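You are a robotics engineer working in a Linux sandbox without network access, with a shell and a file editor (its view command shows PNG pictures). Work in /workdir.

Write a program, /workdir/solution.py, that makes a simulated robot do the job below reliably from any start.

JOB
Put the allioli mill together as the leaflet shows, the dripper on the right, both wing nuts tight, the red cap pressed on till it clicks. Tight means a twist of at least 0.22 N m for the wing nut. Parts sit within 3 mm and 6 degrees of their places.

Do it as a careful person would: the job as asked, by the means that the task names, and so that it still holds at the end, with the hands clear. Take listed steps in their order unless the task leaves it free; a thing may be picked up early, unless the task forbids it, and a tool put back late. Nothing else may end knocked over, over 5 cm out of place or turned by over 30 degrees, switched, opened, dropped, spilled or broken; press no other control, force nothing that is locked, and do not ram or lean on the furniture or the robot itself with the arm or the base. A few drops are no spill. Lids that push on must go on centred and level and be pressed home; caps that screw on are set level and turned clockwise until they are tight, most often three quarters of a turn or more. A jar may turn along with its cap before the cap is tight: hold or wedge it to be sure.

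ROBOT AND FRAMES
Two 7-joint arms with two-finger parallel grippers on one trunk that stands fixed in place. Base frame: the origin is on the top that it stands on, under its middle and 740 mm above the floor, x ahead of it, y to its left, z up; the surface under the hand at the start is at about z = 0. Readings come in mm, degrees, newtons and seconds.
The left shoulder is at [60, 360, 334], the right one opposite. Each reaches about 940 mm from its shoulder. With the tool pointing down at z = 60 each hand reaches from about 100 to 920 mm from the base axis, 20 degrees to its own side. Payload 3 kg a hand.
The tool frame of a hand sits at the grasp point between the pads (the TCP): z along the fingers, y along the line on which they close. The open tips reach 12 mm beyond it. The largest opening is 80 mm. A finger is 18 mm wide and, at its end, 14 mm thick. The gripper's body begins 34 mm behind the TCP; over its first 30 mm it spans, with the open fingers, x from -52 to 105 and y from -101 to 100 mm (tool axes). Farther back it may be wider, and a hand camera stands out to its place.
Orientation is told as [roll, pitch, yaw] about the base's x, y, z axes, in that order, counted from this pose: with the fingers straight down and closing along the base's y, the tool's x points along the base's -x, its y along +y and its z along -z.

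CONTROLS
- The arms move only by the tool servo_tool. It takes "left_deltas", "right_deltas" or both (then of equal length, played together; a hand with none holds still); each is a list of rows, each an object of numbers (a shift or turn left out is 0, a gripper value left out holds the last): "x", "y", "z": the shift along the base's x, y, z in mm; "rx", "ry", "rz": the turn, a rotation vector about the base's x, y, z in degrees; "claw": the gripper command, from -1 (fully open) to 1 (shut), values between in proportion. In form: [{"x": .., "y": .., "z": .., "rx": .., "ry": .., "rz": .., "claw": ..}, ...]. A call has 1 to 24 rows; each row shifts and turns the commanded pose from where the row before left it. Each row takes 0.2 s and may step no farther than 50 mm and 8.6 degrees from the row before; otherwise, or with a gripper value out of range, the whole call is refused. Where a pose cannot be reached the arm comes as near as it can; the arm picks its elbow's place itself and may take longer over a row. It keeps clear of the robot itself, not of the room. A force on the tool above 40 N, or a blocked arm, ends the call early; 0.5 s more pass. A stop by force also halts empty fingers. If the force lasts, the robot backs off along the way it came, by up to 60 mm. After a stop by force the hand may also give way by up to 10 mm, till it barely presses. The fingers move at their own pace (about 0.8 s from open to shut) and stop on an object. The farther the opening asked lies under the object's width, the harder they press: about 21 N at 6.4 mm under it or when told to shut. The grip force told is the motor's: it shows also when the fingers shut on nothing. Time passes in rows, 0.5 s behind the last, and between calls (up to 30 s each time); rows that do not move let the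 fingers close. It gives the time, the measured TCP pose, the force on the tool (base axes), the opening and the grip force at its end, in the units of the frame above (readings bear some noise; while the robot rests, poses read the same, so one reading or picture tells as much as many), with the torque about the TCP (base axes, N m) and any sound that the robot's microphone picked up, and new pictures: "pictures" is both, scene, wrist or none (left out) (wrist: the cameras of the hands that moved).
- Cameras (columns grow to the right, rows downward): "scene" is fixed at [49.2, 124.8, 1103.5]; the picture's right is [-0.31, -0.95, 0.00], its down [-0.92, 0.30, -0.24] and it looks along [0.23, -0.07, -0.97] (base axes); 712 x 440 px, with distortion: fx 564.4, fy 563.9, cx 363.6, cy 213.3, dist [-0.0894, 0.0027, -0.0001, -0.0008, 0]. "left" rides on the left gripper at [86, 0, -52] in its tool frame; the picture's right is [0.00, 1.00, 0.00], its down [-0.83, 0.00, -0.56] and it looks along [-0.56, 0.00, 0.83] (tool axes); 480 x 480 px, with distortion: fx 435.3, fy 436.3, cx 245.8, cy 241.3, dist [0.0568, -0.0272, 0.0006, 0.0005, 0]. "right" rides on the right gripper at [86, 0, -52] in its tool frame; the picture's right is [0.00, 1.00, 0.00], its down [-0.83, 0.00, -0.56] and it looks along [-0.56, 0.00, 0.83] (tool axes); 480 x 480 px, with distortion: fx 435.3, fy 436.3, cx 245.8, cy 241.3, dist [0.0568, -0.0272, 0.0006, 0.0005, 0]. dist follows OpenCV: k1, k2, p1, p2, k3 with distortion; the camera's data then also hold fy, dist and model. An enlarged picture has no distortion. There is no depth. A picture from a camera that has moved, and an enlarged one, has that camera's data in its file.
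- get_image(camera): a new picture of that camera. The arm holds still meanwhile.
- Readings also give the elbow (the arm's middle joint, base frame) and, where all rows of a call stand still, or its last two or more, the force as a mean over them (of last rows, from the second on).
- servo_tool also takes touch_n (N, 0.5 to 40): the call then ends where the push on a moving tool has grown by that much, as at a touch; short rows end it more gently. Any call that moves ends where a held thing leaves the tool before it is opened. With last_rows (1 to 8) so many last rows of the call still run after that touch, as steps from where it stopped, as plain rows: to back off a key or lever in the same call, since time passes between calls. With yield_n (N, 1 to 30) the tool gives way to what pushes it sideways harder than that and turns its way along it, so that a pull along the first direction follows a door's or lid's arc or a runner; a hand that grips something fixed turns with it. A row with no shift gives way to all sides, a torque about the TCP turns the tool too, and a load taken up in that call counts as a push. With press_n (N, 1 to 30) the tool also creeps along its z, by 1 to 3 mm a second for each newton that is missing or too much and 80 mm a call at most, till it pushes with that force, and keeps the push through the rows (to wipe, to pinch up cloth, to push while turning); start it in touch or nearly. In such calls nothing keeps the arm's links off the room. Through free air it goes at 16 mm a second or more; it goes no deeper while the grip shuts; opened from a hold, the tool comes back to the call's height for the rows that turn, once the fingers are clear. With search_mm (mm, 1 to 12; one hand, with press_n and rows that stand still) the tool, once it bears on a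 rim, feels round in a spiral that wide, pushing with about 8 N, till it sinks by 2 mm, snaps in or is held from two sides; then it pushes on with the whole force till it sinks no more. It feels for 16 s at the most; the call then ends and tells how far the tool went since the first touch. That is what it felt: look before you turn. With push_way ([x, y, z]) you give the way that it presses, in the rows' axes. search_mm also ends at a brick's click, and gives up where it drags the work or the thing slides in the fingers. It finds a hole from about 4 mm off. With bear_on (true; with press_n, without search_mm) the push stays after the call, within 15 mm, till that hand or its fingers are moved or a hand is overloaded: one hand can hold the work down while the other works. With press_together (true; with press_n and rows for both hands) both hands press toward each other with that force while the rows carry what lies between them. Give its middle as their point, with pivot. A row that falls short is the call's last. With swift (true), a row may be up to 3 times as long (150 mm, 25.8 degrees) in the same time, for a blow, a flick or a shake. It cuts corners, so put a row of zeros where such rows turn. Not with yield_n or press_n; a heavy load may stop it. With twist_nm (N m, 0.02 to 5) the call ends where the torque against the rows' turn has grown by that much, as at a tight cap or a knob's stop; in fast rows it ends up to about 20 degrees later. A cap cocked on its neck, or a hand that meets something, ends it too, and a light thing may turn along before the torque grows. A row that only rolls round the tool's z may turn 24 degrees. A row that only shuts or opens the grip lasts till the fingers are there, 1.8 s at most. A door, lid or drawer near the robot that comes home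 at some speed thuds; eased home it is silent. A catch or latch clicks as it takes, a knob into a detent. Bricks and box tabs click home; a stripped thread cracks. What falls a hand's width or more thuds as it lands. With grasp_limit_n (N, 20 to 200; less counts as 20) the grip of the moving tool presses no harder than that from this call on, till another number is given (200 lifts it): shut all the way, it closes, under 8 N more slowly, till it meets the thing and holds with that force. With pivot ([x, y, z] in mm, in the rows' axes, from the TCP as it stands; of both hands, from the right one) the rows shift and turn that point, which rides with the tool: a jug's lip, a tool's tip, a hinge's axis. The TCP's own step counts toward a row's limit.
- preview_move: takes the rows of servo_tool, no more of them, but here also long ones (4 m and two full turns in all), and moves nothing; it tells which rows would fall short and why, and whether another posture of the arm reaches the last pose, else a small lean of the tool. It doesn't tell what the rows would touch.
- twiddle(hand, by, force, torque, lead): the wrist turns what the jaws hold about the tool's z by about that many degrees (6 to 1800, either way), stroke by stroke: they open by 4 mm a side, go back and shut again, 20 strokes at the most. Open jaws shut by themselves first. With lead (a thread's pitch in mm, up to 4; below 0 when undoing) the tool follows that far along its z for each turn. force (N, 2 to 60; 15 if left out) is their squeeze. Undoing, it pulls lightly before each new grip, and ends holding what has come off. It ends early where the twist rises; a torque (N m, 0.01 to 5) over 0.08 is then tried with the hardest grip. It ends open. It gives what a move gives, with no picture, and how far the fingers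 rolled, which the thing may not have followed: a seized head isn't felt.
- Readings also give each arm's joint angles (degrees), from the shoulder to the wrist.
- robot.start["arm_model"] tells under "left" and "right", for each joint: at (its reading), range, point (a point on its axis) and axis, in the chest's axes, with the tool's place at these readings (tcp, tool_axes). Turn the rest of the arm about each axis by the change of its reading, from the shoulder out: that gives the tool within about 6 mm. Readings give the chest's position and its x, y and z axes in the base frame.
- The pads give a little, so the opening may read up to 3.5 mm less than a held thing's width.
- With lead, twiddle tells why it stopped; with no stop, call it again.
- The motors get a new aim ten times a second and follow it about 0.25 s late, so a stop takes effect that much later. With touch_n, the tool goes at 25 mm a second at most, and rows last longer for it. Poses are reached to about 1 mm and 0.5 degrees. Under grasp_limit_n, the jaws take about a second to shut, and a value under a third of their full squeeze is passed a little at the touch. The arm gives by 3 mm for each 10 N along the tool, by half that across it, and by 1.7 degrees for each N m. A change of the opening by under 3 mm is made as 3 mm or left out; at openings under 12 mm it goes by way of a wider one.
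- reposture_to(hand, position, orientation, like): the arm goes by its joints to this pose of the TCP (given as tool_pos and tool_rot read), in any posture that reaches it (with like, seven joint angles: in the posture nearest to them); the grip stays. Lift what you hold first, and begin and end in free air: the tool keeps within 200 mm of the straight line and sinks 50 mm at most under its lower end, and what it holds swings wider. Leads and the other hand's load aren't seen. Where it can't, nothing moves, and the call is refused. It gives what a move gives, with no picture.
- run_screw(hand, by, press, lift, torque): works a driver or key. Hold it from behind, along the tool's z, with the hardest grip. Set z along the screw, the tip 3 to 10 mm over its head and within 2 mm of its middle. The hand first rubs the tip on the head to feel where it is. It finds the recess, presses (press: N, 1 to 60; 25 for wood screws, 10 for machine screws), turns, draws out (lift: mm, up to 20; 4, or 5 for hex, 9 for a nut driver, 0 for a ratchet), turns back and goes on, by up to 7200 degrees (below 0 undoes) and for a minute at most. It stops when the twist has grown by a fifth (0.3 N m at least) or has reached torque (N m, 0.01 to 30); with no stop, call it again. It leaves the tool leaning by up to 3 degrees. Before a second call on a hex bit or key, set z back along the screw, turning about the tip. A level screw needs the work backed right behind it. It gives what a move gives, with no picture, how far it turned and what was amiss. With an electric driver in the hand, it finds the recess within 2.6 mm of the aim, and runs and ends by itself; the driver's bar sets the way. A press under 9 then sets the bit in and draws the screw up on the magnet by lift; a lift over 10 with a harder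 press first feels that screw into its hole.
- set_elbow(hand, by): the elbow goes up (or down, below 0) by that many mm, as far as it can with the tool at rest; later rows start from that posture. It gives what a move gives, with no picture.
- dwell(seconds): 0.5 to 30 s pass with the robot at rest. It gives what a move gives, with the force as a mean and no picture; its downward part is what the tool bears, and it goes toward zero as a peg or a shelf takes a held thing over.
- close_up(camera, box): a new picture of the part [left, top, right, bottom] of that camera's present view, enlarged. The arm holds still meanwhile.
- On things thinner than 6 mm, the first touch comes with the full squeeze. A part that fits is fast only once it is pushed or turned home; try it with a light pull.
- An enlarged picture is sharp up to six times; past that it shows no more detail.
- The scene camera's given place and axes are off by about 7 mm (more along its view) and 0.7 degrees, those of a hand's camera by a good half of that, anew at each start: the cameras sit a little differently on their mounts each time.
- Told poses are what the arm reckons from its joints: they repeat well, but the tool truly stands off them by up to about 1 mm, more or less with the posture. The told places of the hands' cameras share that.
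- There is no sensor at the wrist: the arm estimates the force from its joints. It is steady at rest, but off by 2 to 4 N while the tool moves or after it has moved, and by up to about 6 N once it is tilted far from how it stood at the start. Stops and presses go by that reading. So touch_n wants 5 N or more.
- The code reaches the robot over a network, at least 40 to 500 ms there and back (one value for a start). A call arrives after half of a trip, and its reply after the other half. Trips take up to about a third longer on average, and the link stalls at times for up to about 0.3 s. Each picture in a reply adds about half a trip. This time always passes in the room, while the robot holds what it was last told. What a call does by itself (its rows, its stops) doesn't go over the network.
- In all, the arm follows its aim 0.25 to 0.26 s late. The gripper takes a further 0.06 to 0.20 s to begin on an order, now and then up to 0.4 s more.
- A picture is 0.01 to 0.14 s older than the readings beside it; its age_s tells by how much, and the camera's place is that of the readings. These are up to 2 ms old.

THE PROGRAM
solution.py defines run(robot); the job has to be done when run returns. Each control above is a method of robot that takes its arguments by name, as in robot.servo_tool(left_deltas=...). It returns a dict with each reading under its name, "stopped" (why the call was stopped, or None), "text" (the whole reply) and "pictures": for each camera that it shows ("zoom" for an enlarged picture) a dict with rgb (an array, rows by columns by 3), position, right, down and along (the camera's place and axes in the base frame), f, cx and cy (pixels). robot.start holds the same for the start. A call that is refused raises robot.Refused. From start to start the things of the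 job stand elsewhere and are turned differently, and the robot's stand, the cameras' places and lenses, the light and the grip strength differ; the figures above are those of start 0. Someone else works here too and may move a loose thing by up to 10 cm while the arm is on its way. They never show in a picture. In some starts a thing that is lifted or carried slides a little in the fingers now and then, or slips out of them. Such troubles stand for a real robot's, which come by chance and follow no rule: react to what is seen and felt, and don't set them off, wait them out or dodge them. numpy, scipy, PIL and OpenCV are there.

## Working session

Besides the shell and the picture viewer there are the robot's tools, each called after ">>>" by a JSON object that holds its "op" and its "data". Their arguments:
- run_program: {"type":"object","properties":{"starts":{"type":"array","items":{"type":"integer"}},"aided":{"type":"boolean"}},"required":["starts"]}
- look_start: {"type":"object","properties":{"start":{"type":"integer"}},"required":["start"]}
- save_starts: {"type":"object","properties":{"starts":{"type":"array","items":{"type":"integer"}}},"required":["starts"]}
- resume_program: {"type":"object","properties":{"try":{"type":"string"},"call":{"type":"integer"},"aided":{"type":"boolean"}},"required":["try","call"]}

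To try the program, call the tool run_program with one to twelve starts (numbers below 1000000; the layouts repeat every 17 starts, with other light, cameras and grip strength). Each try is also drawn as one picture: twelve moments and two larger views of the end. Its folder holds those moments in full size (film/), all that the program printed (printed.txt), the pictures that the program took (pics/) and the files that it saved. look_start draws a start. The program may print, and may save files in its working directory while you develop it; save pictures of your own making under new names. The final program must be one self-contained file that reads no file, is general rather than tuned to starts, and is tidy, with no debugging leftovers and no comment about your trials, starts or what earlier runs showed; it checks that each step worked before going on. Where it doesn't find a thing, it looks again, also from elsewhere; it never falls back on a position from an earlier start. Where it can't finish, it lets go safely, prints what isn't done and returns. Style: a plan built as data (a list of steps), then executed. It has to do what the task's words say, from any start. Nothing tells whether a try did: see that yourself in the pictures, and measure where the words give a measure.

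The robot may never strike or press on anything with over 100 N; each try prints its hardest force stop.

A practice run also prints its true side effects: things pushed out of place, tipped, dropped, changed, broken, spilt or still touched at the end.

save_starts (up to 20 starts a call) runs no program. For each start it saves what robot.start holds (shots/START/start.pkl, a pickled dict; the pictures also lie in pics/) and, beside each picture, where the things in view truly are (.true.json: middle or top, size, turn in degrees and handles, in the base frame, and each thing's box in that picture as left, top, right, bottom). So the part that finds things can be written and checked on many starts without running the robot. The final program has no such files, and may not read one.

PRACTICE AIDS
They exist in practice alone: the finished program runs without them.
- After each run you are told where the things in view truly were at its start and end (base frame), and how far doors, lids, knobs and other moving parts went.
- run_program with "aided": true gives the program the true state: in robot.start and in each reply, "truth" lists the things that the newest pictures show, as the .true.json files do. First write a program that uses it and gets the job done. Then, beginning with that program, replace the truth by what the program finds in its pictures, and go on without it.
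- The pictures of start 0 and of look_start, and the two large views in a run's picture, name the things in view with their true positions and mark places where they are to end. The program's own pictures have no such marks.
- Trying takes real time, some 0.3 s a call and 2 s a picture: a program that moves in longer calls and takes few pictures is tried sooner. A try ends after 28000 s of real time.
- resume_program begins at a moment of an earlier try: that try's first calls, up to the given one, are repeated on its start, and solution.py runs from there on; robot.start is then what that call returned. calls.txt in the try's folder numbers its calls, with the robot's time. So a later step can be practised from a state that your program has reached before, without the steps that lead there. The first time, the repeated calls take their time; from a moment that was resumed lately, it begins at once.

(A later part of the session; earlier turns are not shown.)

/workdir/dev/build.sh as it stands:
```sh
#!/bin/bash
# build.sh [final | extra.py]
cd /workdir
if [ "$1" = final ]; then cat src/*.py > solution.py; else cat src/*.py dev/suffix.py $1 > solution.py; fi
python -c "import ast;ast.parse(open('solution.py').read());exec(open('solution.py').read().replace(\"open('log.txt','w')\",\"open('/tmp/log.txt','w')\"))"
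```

>>> {"op": "run_program", "data": {"starts": [321,322,323,324,325,326,327,328,329,330,331,332]}}

```text
start 321: the program ran to its end; ended at 864 s after 482 calls; force stops 0; side effects: none; picture: runs/076_start321/film.png
truly, at the start (base frame, mm): small yellow mortar middle [310.0, 227.0, 31.0], turned -79.0 degrees; splash ring middle [329.0, 385.0, 13.0], turned -78.0 degrees; mill bridge middle [532.0, 235.0, 21.0], turned -101.0 degrees; amber oil dripper middle [418.0, -242.0, 47.0], turned -98.0 degrees; dripper lid middle [255.0, -192.0, 12.0], turned -56.0 degrees; beater middle [406.0, -326.0, 97.0], turned -98.0 degrees; green crank middle [221.0, -398.0, 20.0], turned -89.0 degrees; wing nut middle [132.0, -134.0, 11.0], turned -119.0 degrees; wing nut middle [418.0, -66.0, 11.0], turned -100.0 degrees; red hub cap middle [336.0, -243.0, 9.0], turned -79.0 degrees; bridge rest middle [532.0, 235.0, 7.0], turned -101.0 degrees; beater holder middle [412.0, -286.0, 49.0], turned -98.0 degrees; allioli mill leaflet middle [605.0, -108.0, 133.0], turned -95.0 degrees
truly, at the end (base frame, mm): small yellow mortar middle [300.0, 0.0, 49.0], turned -94.0 degrees; splash ring middle [300.0, 0.0, 86.0], turned -139.0 degrees; mill bridge middle [300.0, 0.0, 113.0], turned -90.0 degrees; amber oil dripper middle [301.0, -36.0, 129.0], turned -69.0 degrees; dripper lid middle [301.0, -35.0, 164.0], turned -101.0 degrees; beater middle [300.0, 1.0, 119.0], turned -90.0 degrees; green crank middle [301.0, 25.0, 200.0], turned -91.0 degrees; wing nut middle [300.0, -85.0, 131.0], turned -18.0 degrees; wing nut middle [300.0, 85.0, 131.0], turned 45.0 degrees; red hub cap middle [300.0, 1.0, 200.0], turned -109.0 degrees
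The mill is put together.

start 322: the program ran to its end; ended at 719 s after 435 calls; force stops 0; side effects: none; picture: runs/076_start322/film.png
truly, at the start (base frame, mm): small yellow mortar middle [203.0, 169.0, 31.0], turned -79.0 degrees; splash ring middle [292.0, 330.0, 13.0], turned -74.0 degrees; mill bridge middle [441.0, 206.0, 21.0], turned -96.0 degrees; amber oil dripper middle [462.0, -164.0, 47.0], turned -113.0 degrees; dripper lid middle [335.0, -295.0, 12.0], turned -58.0 degrees; beater middle [429.0, -243.0, 97.0], turned -113.0 degrees; green crank middle [414.0, -384.0, 20.0], turned -91.0 degrees; wing nut middle [236.0, -179.0, 11.0], turned -67.0 degrees; wing nut middle [338.0, -175.0, 11.0], turned -60.0 degrees; red hub cap middle [285.0, -202.0, 9.0], turned -68.0 degrees; allioli mill leaflet middle [626.0, 51.0, 133.0], turned -89.0 degrees; beater holder middle [444.0, -206.0, 49.0], turned -113.0 degrees; bridge rest middle [441.0, 206.0, 7.0], turned -96.0 degrees
truly, at the end (base frame, mm): small yellow mortar middle [300.0, 0.0, 49.0], turned -152.0 degrees; splash ring middle [300.0, 0.0, 86.0], turned -121.0 degrees; mill bridge middle [300.0, -1.0, 113.0], turned -90.0 degrees; amber oil dripper middle [300.0, -36.0, 129.0], turned -98.0 degrees; dripper lid middle [300.0, -36.0, 164.0], turned 47.0 degrees; beater middle [301.0, -1.0, 119.0], turned -91.0 degrees; green crank middle [301.0, 23.0, 200.0], turned -91.0 degrees; wing nut middle [300.0, -85.0, 131.0], turned -22.0 degrees; wing nut middle [300.0, 85.0, 131.0], turned -70.0 degrees; red hub cap middle [301.0, -1.0, 200.0], turned -24.0 degrees
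The mill is put together.

start 323: the program ran to its end; ended at 1010 s after 498 calls; force stops 0; side effects: none; picture: runs/076_start323/film.png
truly, at the start (base frame, mm): small yellow mortar middle [292.0, 303.0, 31.0], turned -114.0 degrees; splash ring middle [233.0, 464.0, 13.0], turned -101.0 degrees; mill bridge middle [431.0, 369.0, 21.0], turned -94.0 degrees; amber oil dripper middle [392.0, -64.0, 47.0], turned -89.0 degrees; dripper lid middle [287.0, -132.0, 12.0], turned -102.0 degrees; beater middle [393.0, -149.0, 97.0], turned -89.0 degrees; green crank middle [190.0, -218.0, 20.0], turned -143.0 degrees; wing nut middle [262.0, -73.0, 11.0], turned -87.0 degrees; wing nut middle [201.0, -9.0, 11.0], turned -55.0 degrees; red hub cap middle [277.0, -184.0, 9.0], turned -87.0 degrees; allioli mill leaflet middle [588.0, 101.0, 133.0], turned -92.0 degrees; bridge rest middle [431.0, 369.0, 7.0], turned -94.0 degrees; beater holder middle [393.0, -109.0, 49.0], turned -89.0 degrees
truly, at the end (base frame, mm): 
dripper: the right hand was stopped: stopped in row 8 (right hand): the held thing left the tool; the commanded pose is now the measured one
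dripper: the dripper is not between the fingers
dripper: the dripper is not between the fingers
dripper: the dripper is not between the fingers
dripper: the dripper is not between the fingers
dripper: the dripper is not between the fingers
dripper: the dripper is not between the fingers
dripper: the dripper is not between the fingers
dripper: the dripper is not between the fingers
dripper: the dripper is not between the fingers
gave up at the step "dripper"
Not done: dripper, dripper lid, crank, red cap, crank to the left

start 324: the program ran to its end; ended at 884 s after 506 calls; force stops 0; side effects: none; picture: runs/076_start324/film.png
truly, at the start (base frame, mm): small yellow mortar middle [189.0, 196.0, 31.0], turned -85.0 degrees; splash ring middle [424.0, 368.0, 13.0], turned -77.0 degrees; mill bridge middle [375.0, 192.0, 21.0], turned -56.0 degrees; amber oil dripper middle [452.0, -174.0, 47.0], turned -118.0 degrees; dripper lid middle [320.0, -280.0, 12.0], turned -88.0 degrees; beater middle [413.0, -249.0, 97.0], turned -118.0 degrees; green crank middle [335.0, -400.0, 20.0], turned -98.0 degrees; wing nut middle [237.0, -196.0, 11.0], turned -94.0 degrees; wing nut middle [185.0, -104.0, 11.0], turned -44.0 degrees; red hub cap middle [225.0, -324.0, 9.0], turned -76.0 degrees; allioli mill leaflet middle [625.0, 46.0, 133.0], turned -90.0 degrees; beater holder middle [431.0, -214.0, 49.0], turned -118.0 degrees; bridge rest middle [375.0, 192.0, 7.0], turned -56.0 degrees
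truly, at the end (base frame, mm): small yellow mortar middle [299.0, 0.0, 49.0], turned -86.0 degrees; splash ring middle [300.0, 0.0, 86.0], turned -123.0 degrees; mill bridge middle [300.0, 0.0, 113.0], turned -90.0 degrees; amber oil dripper middle [299.0, -36.0, 129.0], turned -104.0 degrees; dripper lid middle [299.0, -35.0, 164.0], turned 1.0 degrees; beater middle [300.0, 0.0, 119.0], turned -89.0 degrees; green crank middle [300.0, 24.0, 200.0], turned -90.0 degrees; wing nut middle [300.0, 85.0, 131.0], turned -8.0 degrees; wing nut middle [300.0, -85.0, 131.0], turned 133.0 degrees; red hub cap middle [300.0, 0.0, 200.0], turned -60.0 degrees
crank: the crank is not between the fingers
The mill is put together.

start 325: the program ran to its end; ended at 814 s after 472 calls; force stops 0; side effects: none; picture: runs/076_start325/film.png
truly, at the start (base frame, mm): small yellow mortar middle [203.0, 205.0, 31.0], turned -86.0 degrees; splash ring middle [277.0, 366.0, 13.0], turned -86.0 degrees; mill bridge middle [423.0, 317.0, 21.0], turned -93.0 degrees; amber oil dripper middle [417.0, -235.0, 47.0], turned -87.0 degrees; dripper lid middle [306.0, -265.0, 12.0], turned -96.0 degrees; beater middle [422.0, -320.0, 97.0], turned -87.0 degrees; green crank middle [242.0, -388.0, 20.0], turned -106.0 degrees; wing nut middle [252.0, -227.0, 11.0], turned -80.0 degrees; wing nut middle [202.0, -157.0, 11.0], turned -77.0 degrees; red hub cap middle [188.0, -327.0, 9.0], turned -84.0 degrees; allioli mill leaflet middle [590.0, 20.0, 133.0], turned -88.0 degrees; beater holder middle [419.0, -280.0, 49.0], turned -87.0 degrees; bridge rest middle [423.0, 317.0, 7.0], turned -93.0 degrees
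truly, at the end (base frame, mm): small yellow mortar middle [299.0, 0.0, 49.0], turned -86.0 degrees; splash ring middle [299.0, 0.0, 86.0], turned -148.0 degrees; mill bridge middle [300.0, -1.0, 113.0], turned -90.0 degrees; amber oil dripper middle [300.0, -36.0, 129.0], turned -57.0 degrees; dripper lid middle [300.0, -35.0, 164.0], turned -22.0 degrees; beater middle [301.0, 0.0, 119.0], turned -90.0 degrees; green crank middle [301.0, 24.0, 200.0], turned -91.0 degrees; wing nut middle [300.0, 85.0, 131.0], turned 115.0 degrees; wing nut middle [300.0, -85.0, 131.0], turned -38.0 degrees; red hub cap middle [301.0, 0.0, 200.0], turned -145.0 degrees
The mill is put together.

start 326: the program ran to its end; ended at 753 s after 481 calls; force stops 0; side effects: none; picture: runs/076_start326/film.png
truly, at the start (base frame, mm): small yellow mortar middle [226.0, 226.0, 31.0], turned -80.0 degrees; splash ring middle [223.0, 378.0, 13.0], turned -79.0 degrees; mill bridge middle [438.0, 266.0, 21.0], turned -87.0 degrees; amber oil dripper middle [474.0, -254.0, 47.0], turned -100.0 degrees; dripper lid middle [308.0, -289.0, 12.0], turned -97.0 degrees; beater middle [459.0, -337.0, 97.0], turned -100.0 degrees; green crank middle [359.0, -401.0, 20.0], turned -93.0 degrees; wing nut middle [210.0, -148.0, 11.0], turned -139.0 degrees; wing nut middle [451.0, -100.0, 11.0], turned -48.0 degrees; red hub cap middle [292.0, -187.0, 9.0], turned -71.0 degrees; allioli mill leaflet middle [602.0, 84.0, 133.0], turned -89.0 degrees; beater holder middle [466.0, -298.0, 49.0], turned -100.0 degrees
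truly, at the end (base frame, mm): small yellow mortar middle [300.0, 0.0, 49.0], turned -94.0 degrees; splash ring middle [300.0, 0.0, 86.0], turned -167.0 degrees; mill bridge middle [300.0, 0.0, 113.0], turned -90.0 degrees; amber oil dripper middle [300.0, -35.0, 129.0], turned -71.0 degrees; dripper lid middle [300.0, -35.0, 164.0], turned -51.0 degrees; beater middle [300.0, 0.0, 119.0], turned -92.0 degrees; green crank middle [301.0, 24.0, 200.0], turned -92.0 degrees; wing nut middle [300.0, -85.0, 131.0], turned 156.0 degrees; wing nut middle [300.0, 85.0, 131.0], turned -138.0 degrees; red hub cap middle [300.0, 0.0, 200.0], turned -60.0 degrees
The mill is put together.

start 327: the program ran to its end; ended at 863 s after 502 calls; force stops 0; side effects: none; picture: runs/076_start327/film.png
truly, at the start (base frame, mm): small yellow mortar middle [269.0, 182.0, 31.0], turned -86.0 degrees; splash ring middle [331.0, 390.0, 13.0], turned -57.0 degrees; mill bridge middle [468.0, 299.0, 21.0], turned -87.0 degrees; amber oil dripper middle [430.0, -215.0, 47.0], turned -88.0 degrees; dripper lid middle [326.0, -267.0, 12.0], turned -105.0 degrees; beater middle [433.0, -300.0, 97.0], turned -88.0 degrees; green crank middle [328.0, -372.0, 20.0], turned -143.0 degrees; wing nut middle [242.0, -211.0, 11.0], turned -37.0 degrees; red hub cap middle [176.0, -325.0, 9.0], turned -98.0 degrees; beater holder middle [431.0, -260.0, 49.0], turned -88.0 degrees; allioli mill leaflet middle [610.0, -56.0, 133.0], turned -92.0 degrees; bridge rest middle [468.0, 299.0, 7.0], turned -87.0 degrees
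truly, at the end (base frame, mm): small yellow mortar middle [300.0, 0.0, 49.0], turned -86.0 degrees; splash ring middle [301.0, 0.0, 86.0], turned -116.0 degrees; mill bridge middle [300.0, 0.0, 113.0], turned -90.0 degrees; amber oil dripper middle [300.0, -35.0, 129.0], turned -58.0 degrees; dripper lid middle [300.0, -35.0, 164.0], turned -135.0 degrees; beater middle [300.0, 0.0, 119.0], turned -90.0 degrees; green crank middle [300.0, 24.0, 200.0], turned -90.0 degrees; wing nut middle [300.0, -85.0, 131.0], turned 124.0 degrees; wing nut middle [300.0, 85.0, 131.0], turned -17.0 degrees; red hub cap middle [300.0, 0.0, 200.0], turned -113.0 degrees
The mill is put together.

start 328: the program ran to its end; ended at 760 s after 457 calls; force stops 0; side effects: none; picture: runs/076_start328/film.png
truly, at the start (base frame, mm): small yellow mortar middle [222.0, 189.0, 31.0], turned -60.0 degrees; splash ring middle [251.0, 387.0, 13.0], turned -127.0 degrees; mill bridge middle [457.0, 294.0, 21.0], turned -98.0 degrees; amber oil dripper middle [454.0, -99.0, 47.0], turned -85.0 degrees; dripper lid middle [301.0, -288.0, 12.0], turned -81.0 degrees; beater middle [462.0, -183.0, 97.0], turned -85.0 degrees; green crank middle [370.0, -369.0, 20.0], turned -107.0 degrees; wing nut middle [191.0, -103.0, 11.0], turned -137.0 degrees; wing nut middle [363.0, -208.0, 11.0], turned -50.0 degrees; red hub cap middle [292.0, -233.0, 9.0], turned -64.0 degrees; allioli mill leaflet middle [619.0, 2.0, 133.0], turned -91.0 degrees; beater holder middle [458.0, -144.0, 49.0], turned -85.0 degrees; bridge rest middle [457.0, 294.0, 7.0], turned -98.0 degrees
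truly, at the end (base frame, mm): small yellow mortar middle [300.0, 0.0, 49.0], turned -60.0 degrees; splash ring middle [300.0, 0.0, 86.0], turned 172.0 degrees; mill bridge middle [300.0, 0.0, 113.0], turned -90.0 degrees; amber oil dripper middle [300.0, -36.0, 129.0], turned -84.0 degrees; dripper lid middle [300.0, -36.0, 164.0], turned -21.0 degrees; beater middle [300.0, 0.0, 119.0], turned -89.0 degrees; green crank middle [300.0, 24.0, 200.0], turned -89.0 degrees; wing nut middle [300.0, -85.0, 131.0], turned 146.0 degrees; wing nut middle [300.0, 85.0, 131.0], turned -75.0 degrees; red hub cap middle [300.0, 0.0, 200.0], turned -93.0 degrees
right wing nut: the fingers met something beside the wing nut
The mill is put together.

start 329: the program ran to its end; ended at 845 s after 494 calls; force stops 0; side effects: none; picture: runs/076_start329/film.png
truly, at the start (base frame, mm): small yellow mortar middle [298.0, 211.0, 31.0], turned -81.0 degrees; splash ring middle [326.0, 369.0, 13.0], turned -85.0 degrees; mill bridge middle [464.0, 301.0, 21.0], turned -81.0 degrees; amber oil dripper middle [421.0, -166.0, 47.0], turned -98.0 degrees; dripper lid middle [328.0, -272.0, 12.0], turned -105.0 degrees; beater middle [409.0, -250.0, 97.0], turned -98.0 degrees; green crank middle [323.0, -365.0, 20.0], turned -96.0 degrees; wing nut middle [188.0, -139.0, 11.0], turned -131.0 degrees; wing nut middle [298.0, -178.0, 11.0], turned -91.0 degrees; red hub cap middle [138.0, -268.0, 9.0], turned -93.0 degrees; allioli mill leaflet middle [593.0, -43.0, 133.0], turned -86.0 degrees; beater holder middle [415.0, -211.0, 49.0], turned -98.0 degrees
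truly, at the end (base frame, mm): small yellow mortar middle [300.0, 0.0, 49.0], turned -98.0 degrees; splash ring middle [301.0, -1.0, 86.0], turned -144.0 degrees; mill bridge middle [300.0, -1.0, 113.0], turned -90.0 degrees; amber oil dripper middle [300.0, -36.0, 129.0], turned -99.0 degrees; dripper lid middle [301.0, -35.0, 164.0], turned -136.0 degrees; beater middle [300.0, -1.0, 119.0], turned -90.0 degrees; green crank middle [300.0, 23.0, 200.0], turned -90.0 degrees; wing nut middle [300.0, 85.0, 131.0], turned -101.0 degrees; wing nut middle [300.0, -85.0, 131.0], turned -49.0 degrees; red hub cap middle [300.0, -1.0, 200.0], turned -137.0 degrees
The mill is put together.

start 330: the program ran to its end; ended at 768 s after 466 calls; force stops 0; side effects: none; picture: runs/076_start330/film.png
truly, at the start (base frame, mm): small yellow mortar middle [241.0, 198.0, 31.0], turned -106.0 degrees; splash ring middle [312.0, 388.0, 13.0], turned -112.0 degrees; mill bridge middle [434.0, 250.0, 21.0], turned -89.0 degrees; amber oil dripper middle [453.0, -183.0, 47.0], turned -101.0 degrees; dripper lid middle [328.0, -157.0, 12.0], turned -73.0 degrees; beater middle [438.0, -266.0, 97.0], turned -101.0 degrees; green crank middle [391.0, -395.0, 20.0], turned -93.0 degrees; wing nut middle [357.0, -220.0, 11.0], turned -81.0 degrees; red hub cap middle [362.0, -271.0, 9.0], turned -127.0 degrees; beater holder middle [445.0, -227.0, 49.0], turned -101.0 degrees; allioli mill leaflet middle [613.0, -35.0, 133.0], turned -90.0 degrees; bridge rest middle [434.0, 250.0, 7.0], turned -89.0 degrees
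truly, at the end (base frame, mm): small yellow mortar middle [300.0, 0.0, 49.0], turned -170.0 degrees; splash ring middle [300.0, -1.0, 86.0], turned -84.0 degrees; mill bridge middle [300.0, 0.0, 113.0], turned -90.0 degrees; amber oil dripper middle [300.0, -35.0, 129.0], turned -55.0 degrees; dripper lid middle [301.0, -35.0, 164.0], turned -118.0 degrees; beater middle [300.0, 0.0, 119.0], turned -90.0 degrees; green crank middle [300.0, 24.0, 200.0], turned -90.0 degrees; wing nut middle [300.0, -85.0, 131.0], turned -22.0 degrees; wing nut middle [300.0, 85.0, 131.0], turned -126.0 degrees; red hub cap middle [300.0, 0.0, 200.0], turned 97.0 degrees
The mill is put together.

start 331: the program ran to its end; ended at 768 s after 486 calls; force stops 0; side effects: none; picture: runs/076_start331/film.png
truly, at the start (base frame, mm): small yellow mortar middle [320.0, 205.0, 31.0], turned -103.0 degrees; splash ring middle [245.0, 347.0, 13.0], turned -91.0 degrees; mill bridge middle [435.0, 234.0, 21.0], turned -91.0 degrees; amber oil dripper middle [417.0, -240.0, 47.0], turned -95.0 degrees; dripper lid middle [331.0, -176.0, 12.0], turned -108.0 degrees; beater middle [410.0, -325.0, 97.0], turned -95.0 degrees; green crank middle [280.0, -377.0, 20.0], turned -99.0 degrees; wing nut middle [255.0, -190.0, 11.0], turned -77.0 degrees; wing nut middle [421.0, -157.0, 11.0], turned -54.0 degrees; red hub cap middle [284.0, -267.0, 9.0], turned -109.0 degrees; allioli mill leaflet middle [612.0, 41.0, 133.0], turned -94.0 degrees; beater holder middle [413.0, -285.0, 49.0], turned -95.0 degrees; bridge rest middle [435.0, 234.0, 7.0], turned -91.0 degrees
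truly, at the end (base frame, mm): small yellow mortar middle [300.0, 0.0, 49.0], turned -119.0 degrees; splash ring middle [302.0, 1.0, 86.0], turned 155.0 degrees; mill bridge middle [300.0, 0.0, 113.0], turned -90.0 degrees; amber oil dripper middle [299.0, -36.0, 129.0], turned -65.0 degrees; dripper lid middle [300.0, -36.0, 164.0], turned -94.0 degrees; beater middle [300.0, -1.0, 119.0], turned -90.0 degrees; green crank middle [300.0, 23.0, 200.0], turned -90.0 degrees; wing nut middle [300.0, -85.0, 131.0], turned -19.0 degrees; wing nut middle [300.0, 85.0, 131.0], turned 164.0 degrees; red hub cap middle [300.0, -1.0, 200.0], turned -93.0 degrees
splash ring: the left hand was stopped: stopped in row 6 (left hand): the held thing left the tool; the commanded pose is now the measured one
The mill is put together.

start 332: the program ran to its end; ended at 1038 s after 573 calls; force stops 0; side effects: none; picture: runs/076_start332/film.png
truly, at the start (base frame, mm): small yellow mortar middle [312.0, 212.0, 31.0], turned -85.0 degrees; splash ring middle [353.0, 362.0, 13.0], turned -112.0 degrees; mill bridge middle [515.0, 276.0, 21.0], turned -57.0 degrees; amber oil dripper middle [402.0, -226.0, 47.0], turned -88.0 degrees; dripper lid middle [314.0, -263.0, 12.0], turned -92.0 degrees; beater middle [405.0, -311.0, 97.0], turned -88.0 degrees; green crank middle [315.0, -346.0, 20.0], turned -138.0 degrees; red hub cap middle [242.0, -339.0, 9.0], turned -80.0 degrees; bridge rest middle [515.0, 276.0, 7.0], turned -57.0 degrees; allioli mill leaflet middle [585.0, -91.0, 133.0], turned -82.0 degrees; beater holder middle [404.0, -271.0, 49.0], turned -88.0 degrees
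truly, at the end (base frame, mm): small yellow mortar middle [300.0, 0.0, 49.0], turned -100.0 degrees; splash ring middle [301.0, -1.0, 86.0], turned -126.0 degrees; mill bridge middle [300.0, 0.0, 113.0], turned -90.0 degrees; amber oil dripper middle [301.0, -35.0, 129.0], turned -58.0 degrees; dripper lid middle [301.0, -34.0, 164.0], turned -170.0 degrees; beater middle [300.0, 1.0, 119.0], turned -90.0 degrees; green crank middle [301.0, 25.0, 200.0], turned -91.0 degrees; wing nut middle [300.0, -85.0, 131.0], turned -11.0 degrees; wing nut middle [300.0, 85.0, 131.0], turned -65.0 degrees; red hub cap middle [300.0, 1.0, 200.0], turned 176.0 degrees
right wing nut: the right hand was stopped: stopped in row 6 (right hand): the held thing left the tool; the commanded pose is now the measured one
The mill is put together.
```

View /workdir/runs/076_start323/film.png

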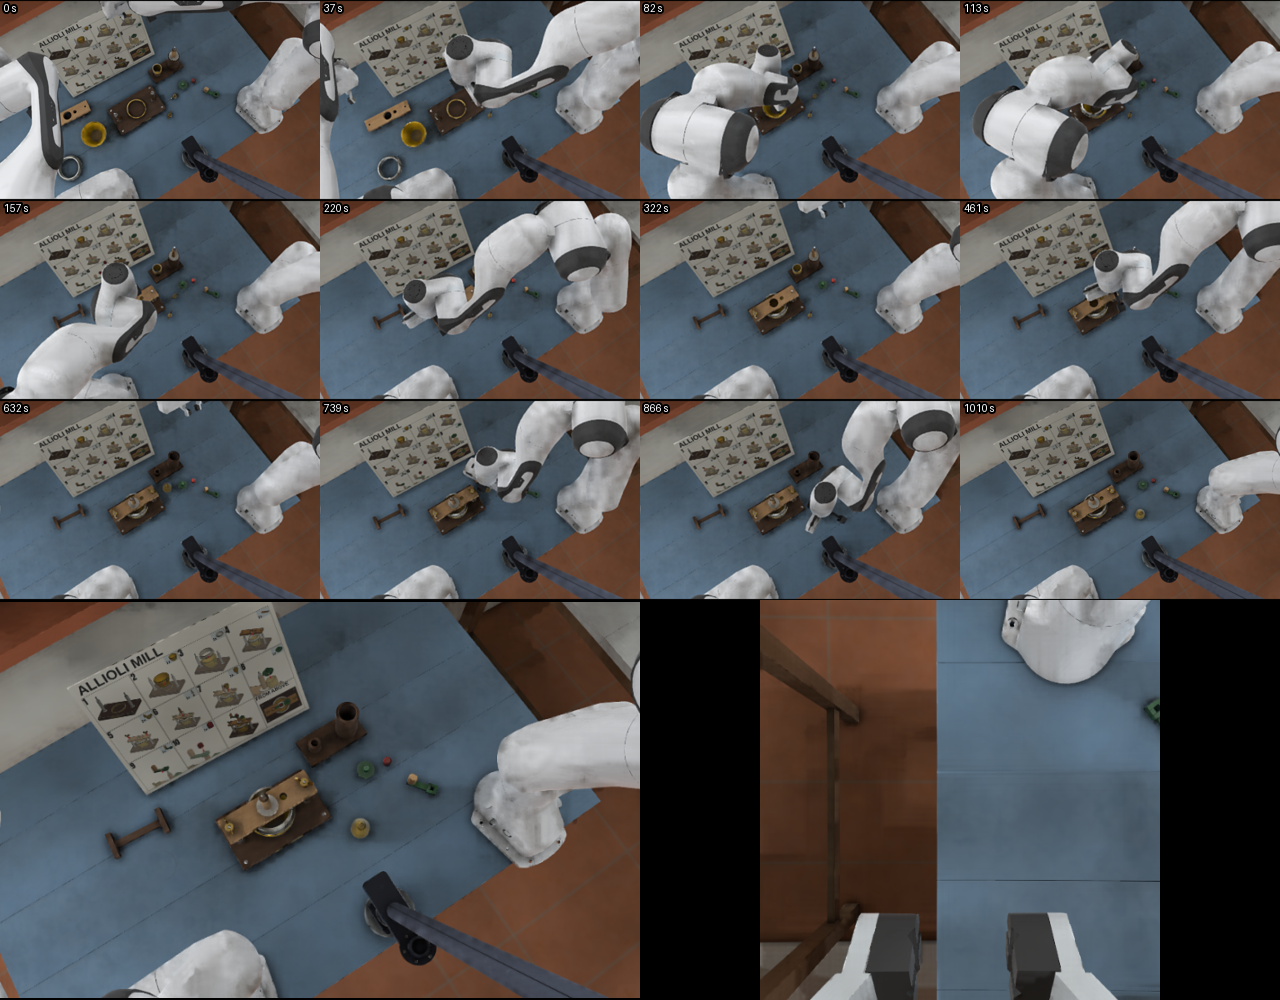

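```bash
cd /workdir/runs/076_start323; ls pics | grep png | tail -60 | tr '\n' ' '; cat ../../dev/mont.py; cat ../../dev/resume.sh; sed -n 90,140p ../../dev/suffix.py
```

```text
218_right.png 221_right.png 229_right.png 230_zoom.png 236_right.png 237_right.png 279_right.png 283_right.png 288_right.png 291_right.png 299_right.png 300_zoom.png 309_right.png 313_right.png 317_right.png 320_right.png 332_right.png 333_zoom.png 338_right.png 341_right.png 351_right.png 352_zoom.png 357_right.png 360_right.png 371_right.png 372_zoom.png 376_right.png 379_right.png 390_right.png 391_zoom.png 395_right.png 398_right.png 409_right.png 410_zoom.png 414_right.png 418_right.png 434_right.png 435_zoom.png 441_right.png 444_right.png 454_right.png 455_zoom.png 460_right.png 463_right.png 473_right.png 474_zoom.png 478_right.png 482_right.png 489_right.png 490_zoom.png 495_right.png 498_right.png 510_right.png 511_zoom.png 515_right.png 518_right.png 536_right.png 537_zoom.png 541_right.png 544_right.png import sys, pickle, numpy as np
from PIL import Image, ImageDraw
def load(p):
    if p.endswith('.pkl'):
        r=pickle.load(open(p,'rb')); pic=list(r['pictures'].values())[0]; return Image.fromarray(pic['rgb'])
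    return Image.open(p).convert('RGB')
def mont(paths, out, cols=3, rot=True, size=480):
    n=len(paths); rows=(n+cols-1)//cols
    W=Image.new('RGB',(size*min(cols,n),size*rows))
    for j,p in enumerate(paths):
        im=load(p)
        if rot and im.size[0]==im.size[1]: im=im.rotate(180)
        s=size/max(im.size); im=im.resize((int(im.size[0]*s),int(im.size[1]*s)),Image.LANCZOS)
        ImageDraw.Draw(im).text((3,3),p.split('/')[-1],fill=(255,255,0))
        W.paste(im,((j%cols)*size,(j//cols)*size))
    W.save(out)
if __name__=='__main__':
    a=sys.argv[1:]; size=480; cols=3
    while a[0].startswith('-'):
        if a[0]=='-s': size=int(a[1])
        if a[0]=='-c': cols=int(a[1])
        a=a[2:]
    mont(a,'/tmp/m.png',cols=cols,size=size)
#!/bin/bash
# resume.sh RUN step_name [last_step_name] [extra.py]: builds solution.py to go on from that step; prints try and call
cd /workdir; d=$(ls -d runs/$1*|head -1); s=$d/state_$2.txt
{ echo "_STATE=$(cat $s)"; echo "Fitter.survey=lambda self:_restore(self,_STATE)"; echo "ACTIONS[Survey]=lambda self,step:self.survey()"; echo "_names=[s.name.replace(' ','_') for s in PLAN]; _FULL=PLAN; PLAN=PLAN[:1]+PLAN[_names.index('$2'):_names.index('${3:-red_cap}')+1]"; [ -n "$4" ] && cat $4; } > /tmp/resume_extra.py
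dev/build.sh /tmp/resume_extra.py; echo "try $(basename $d) call $(python -c "import numpy as np;print(eval(open('$s').read())['call'])")"
    w={'splash ring':'ring','left wing nut':'nut','right wing nut':'nut','left nut tight':'nut','right nut tight':'nut','red cap':'cap','dripper':'oil dripper'}.get(step.name,step.name)
    if _ST['truth']: _log('  TRUE',[(t['centre'][:2],t['foot_top_z'][0],t['yaw'],t['tilt']) for t in _ST['truth'] if t['name'].endswith(w)])
    return r
Fitter.perform=_pf
_run=run
def run(robot):
    try: _run(_Spy(robot))
    except Exception: _log(_tb.format_exc()); _print(_tb.format_exc()[-400:])
_recover=Fitter.recover
def _rc(self):
    _log('  RECOVER; last text:',[h.reply['stopped'] for h in self.hands.values() if h.reply['stopped']]); _recover(self)
    if _ST['truth']: _log('  TRUTH',[(t['name'][-6:],t['centre'],t['yaw'],t['tilt']) for t in _ST['truth'] if t['tilt']>3])
Fitter.recover=_rc
_identify=Fitter.identify
def _idf(self,thing,view,hints=()):
    t=_tm.time(); _QUIET[0]+=1; rr=_identify(self,thing,view,hints); r=rr and rr[0]; _QUIET[0]-=1; _N[0]+=1; k=part_of(thing.kind)
    w={'splash ring':'ring','dripper':'oil dripper'}.get(k.name,k.name.split()[-1])
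    tr=[(x['centre'],x['foot_top_z'][0],x['yaw'],x['tilt']) for x in _ST['truth'] or [] if x['name'].endswith(w)]
    _pk.dump(dict(view=view.raw,table=view.table,part=_KN[id(k)],seat=_P(thing.seat),truth=tr,things=[(_KN[id(part_of(x.kind))],_P(x.pose)) for x in self.room.things if x is not thing and not x.lost]),open('i%03d.pkl'%_N[0],'wb'))
    if r: _overlay(view,r[0].shape,r[1].pose,(),-1,'i%03d.jpg'%_N[0])
    _log('  identify i%03d'%_N[0],k.name,r and (r[0].lying and r[0].lying[2:],_r(r[1].pose.p),round(r[1].pose.yaw),round(r[1].pose.tilt),round(float(r[1].support),2)),'%.0fs'%(_tm.time()-t),'true',[x for x in tr if x[3]>20 or x[0][2]<100]); return rr
Fitter.identify=_idf
```

```bash
cd /workdir/runs/076_start323/pics; python ../../../dev/mont.py -s 380 -c 4 332_right.png 333_zoom.png 338_right.png 341_right.png 352_zoom.png 357_right.png 360_right.png 372_zoom.png 376_right.png 379_right.png 391_zoom.png 398_right.png 410_zoom.png 418_right.png 435_zoom.png 444_right.png; cp /tmp/m.png /tmp/m1.png; python ../../../dev/mont.py -s 380 -c 4 455_zoom.png 463_right.png 474_zoom.png 482_right.png 490_zoom.png 498_right.png 511_zoom.png 518_right.png 536_right.png 537_zoom.png 541_right.png 544_right.png; sed -n 286,350p ../calls.txt | tr '\n' ';'
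```

```text
286 546.6 s preview_move;287 550.5 s servo_tool;288 551.8 s servo_tool;289 552.0 s get_image;290 561.0 s close_up;291 567.8 s preview_move;292 569.3 s servo_tool;293 573.2 s servo_tool;294 573.4 s get_image;295 575.1 s servo_tool;296 577.6 s servo_tool;297 577.8 s get_image;298 578.9 s servo_tool;299 579.8 s servo_tool;300 580.7 s servo_tool;301 582.0 s servo_tool;302 583.4 s servo_tool;303 586.5 s servo_tool;304 586.7 s preview_move;305 590.6 s servo_tool;306 592.1 s servo_tool;307 592.3 s get_image;308 600.0 s close_up;309 608.2 s preview_move;310 609.5 s servo_tool;311 614.0 s servo_tool;312 614.2 s get_image;313 615.9 s servo_tool;314 618.4 s servo_tool;315 618.6 s get_image;316 619.6 s servo_tool;317 620.6 s servo_tool;318 621.5 s servo_tool;319 622.6 s servo_tool;320 623.7 s servo_tool;321 627.0 s servo_tool;322 627.2 s preview_move;323 631.7 s servo_tool;324 633.2 s servo_tool;325 633.4 s get_image;326 642.5 s close_up;327 650.3 s preview_move;328 651.8 s servo_tool;329 655.7 s servo_tool;330 655.9 s get_image;331 657.6 s servo_tool;332 660.0 s servo_tool;333 660.2 s get_image;334 661.3 s servo_tool;335 662.2 s servo_tool;336 663.1 s servo_tool;337 664.2 s servo_tool;338 665.5 s servo_tool;339 668.8 s servo_tool;340 669.0 s preview_move;341 673.0 s servo_tool;342 674.5 s servo_tool;343 674.6 s get_image;344 682.3 s close_up;345 690.2 s preview_move;346 691.7 s servo_tool;347 694.6 s servo_tool;348 694.8 s get_image;349 696.7 s servo_tool;350 699.2 s servo_tool;
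```

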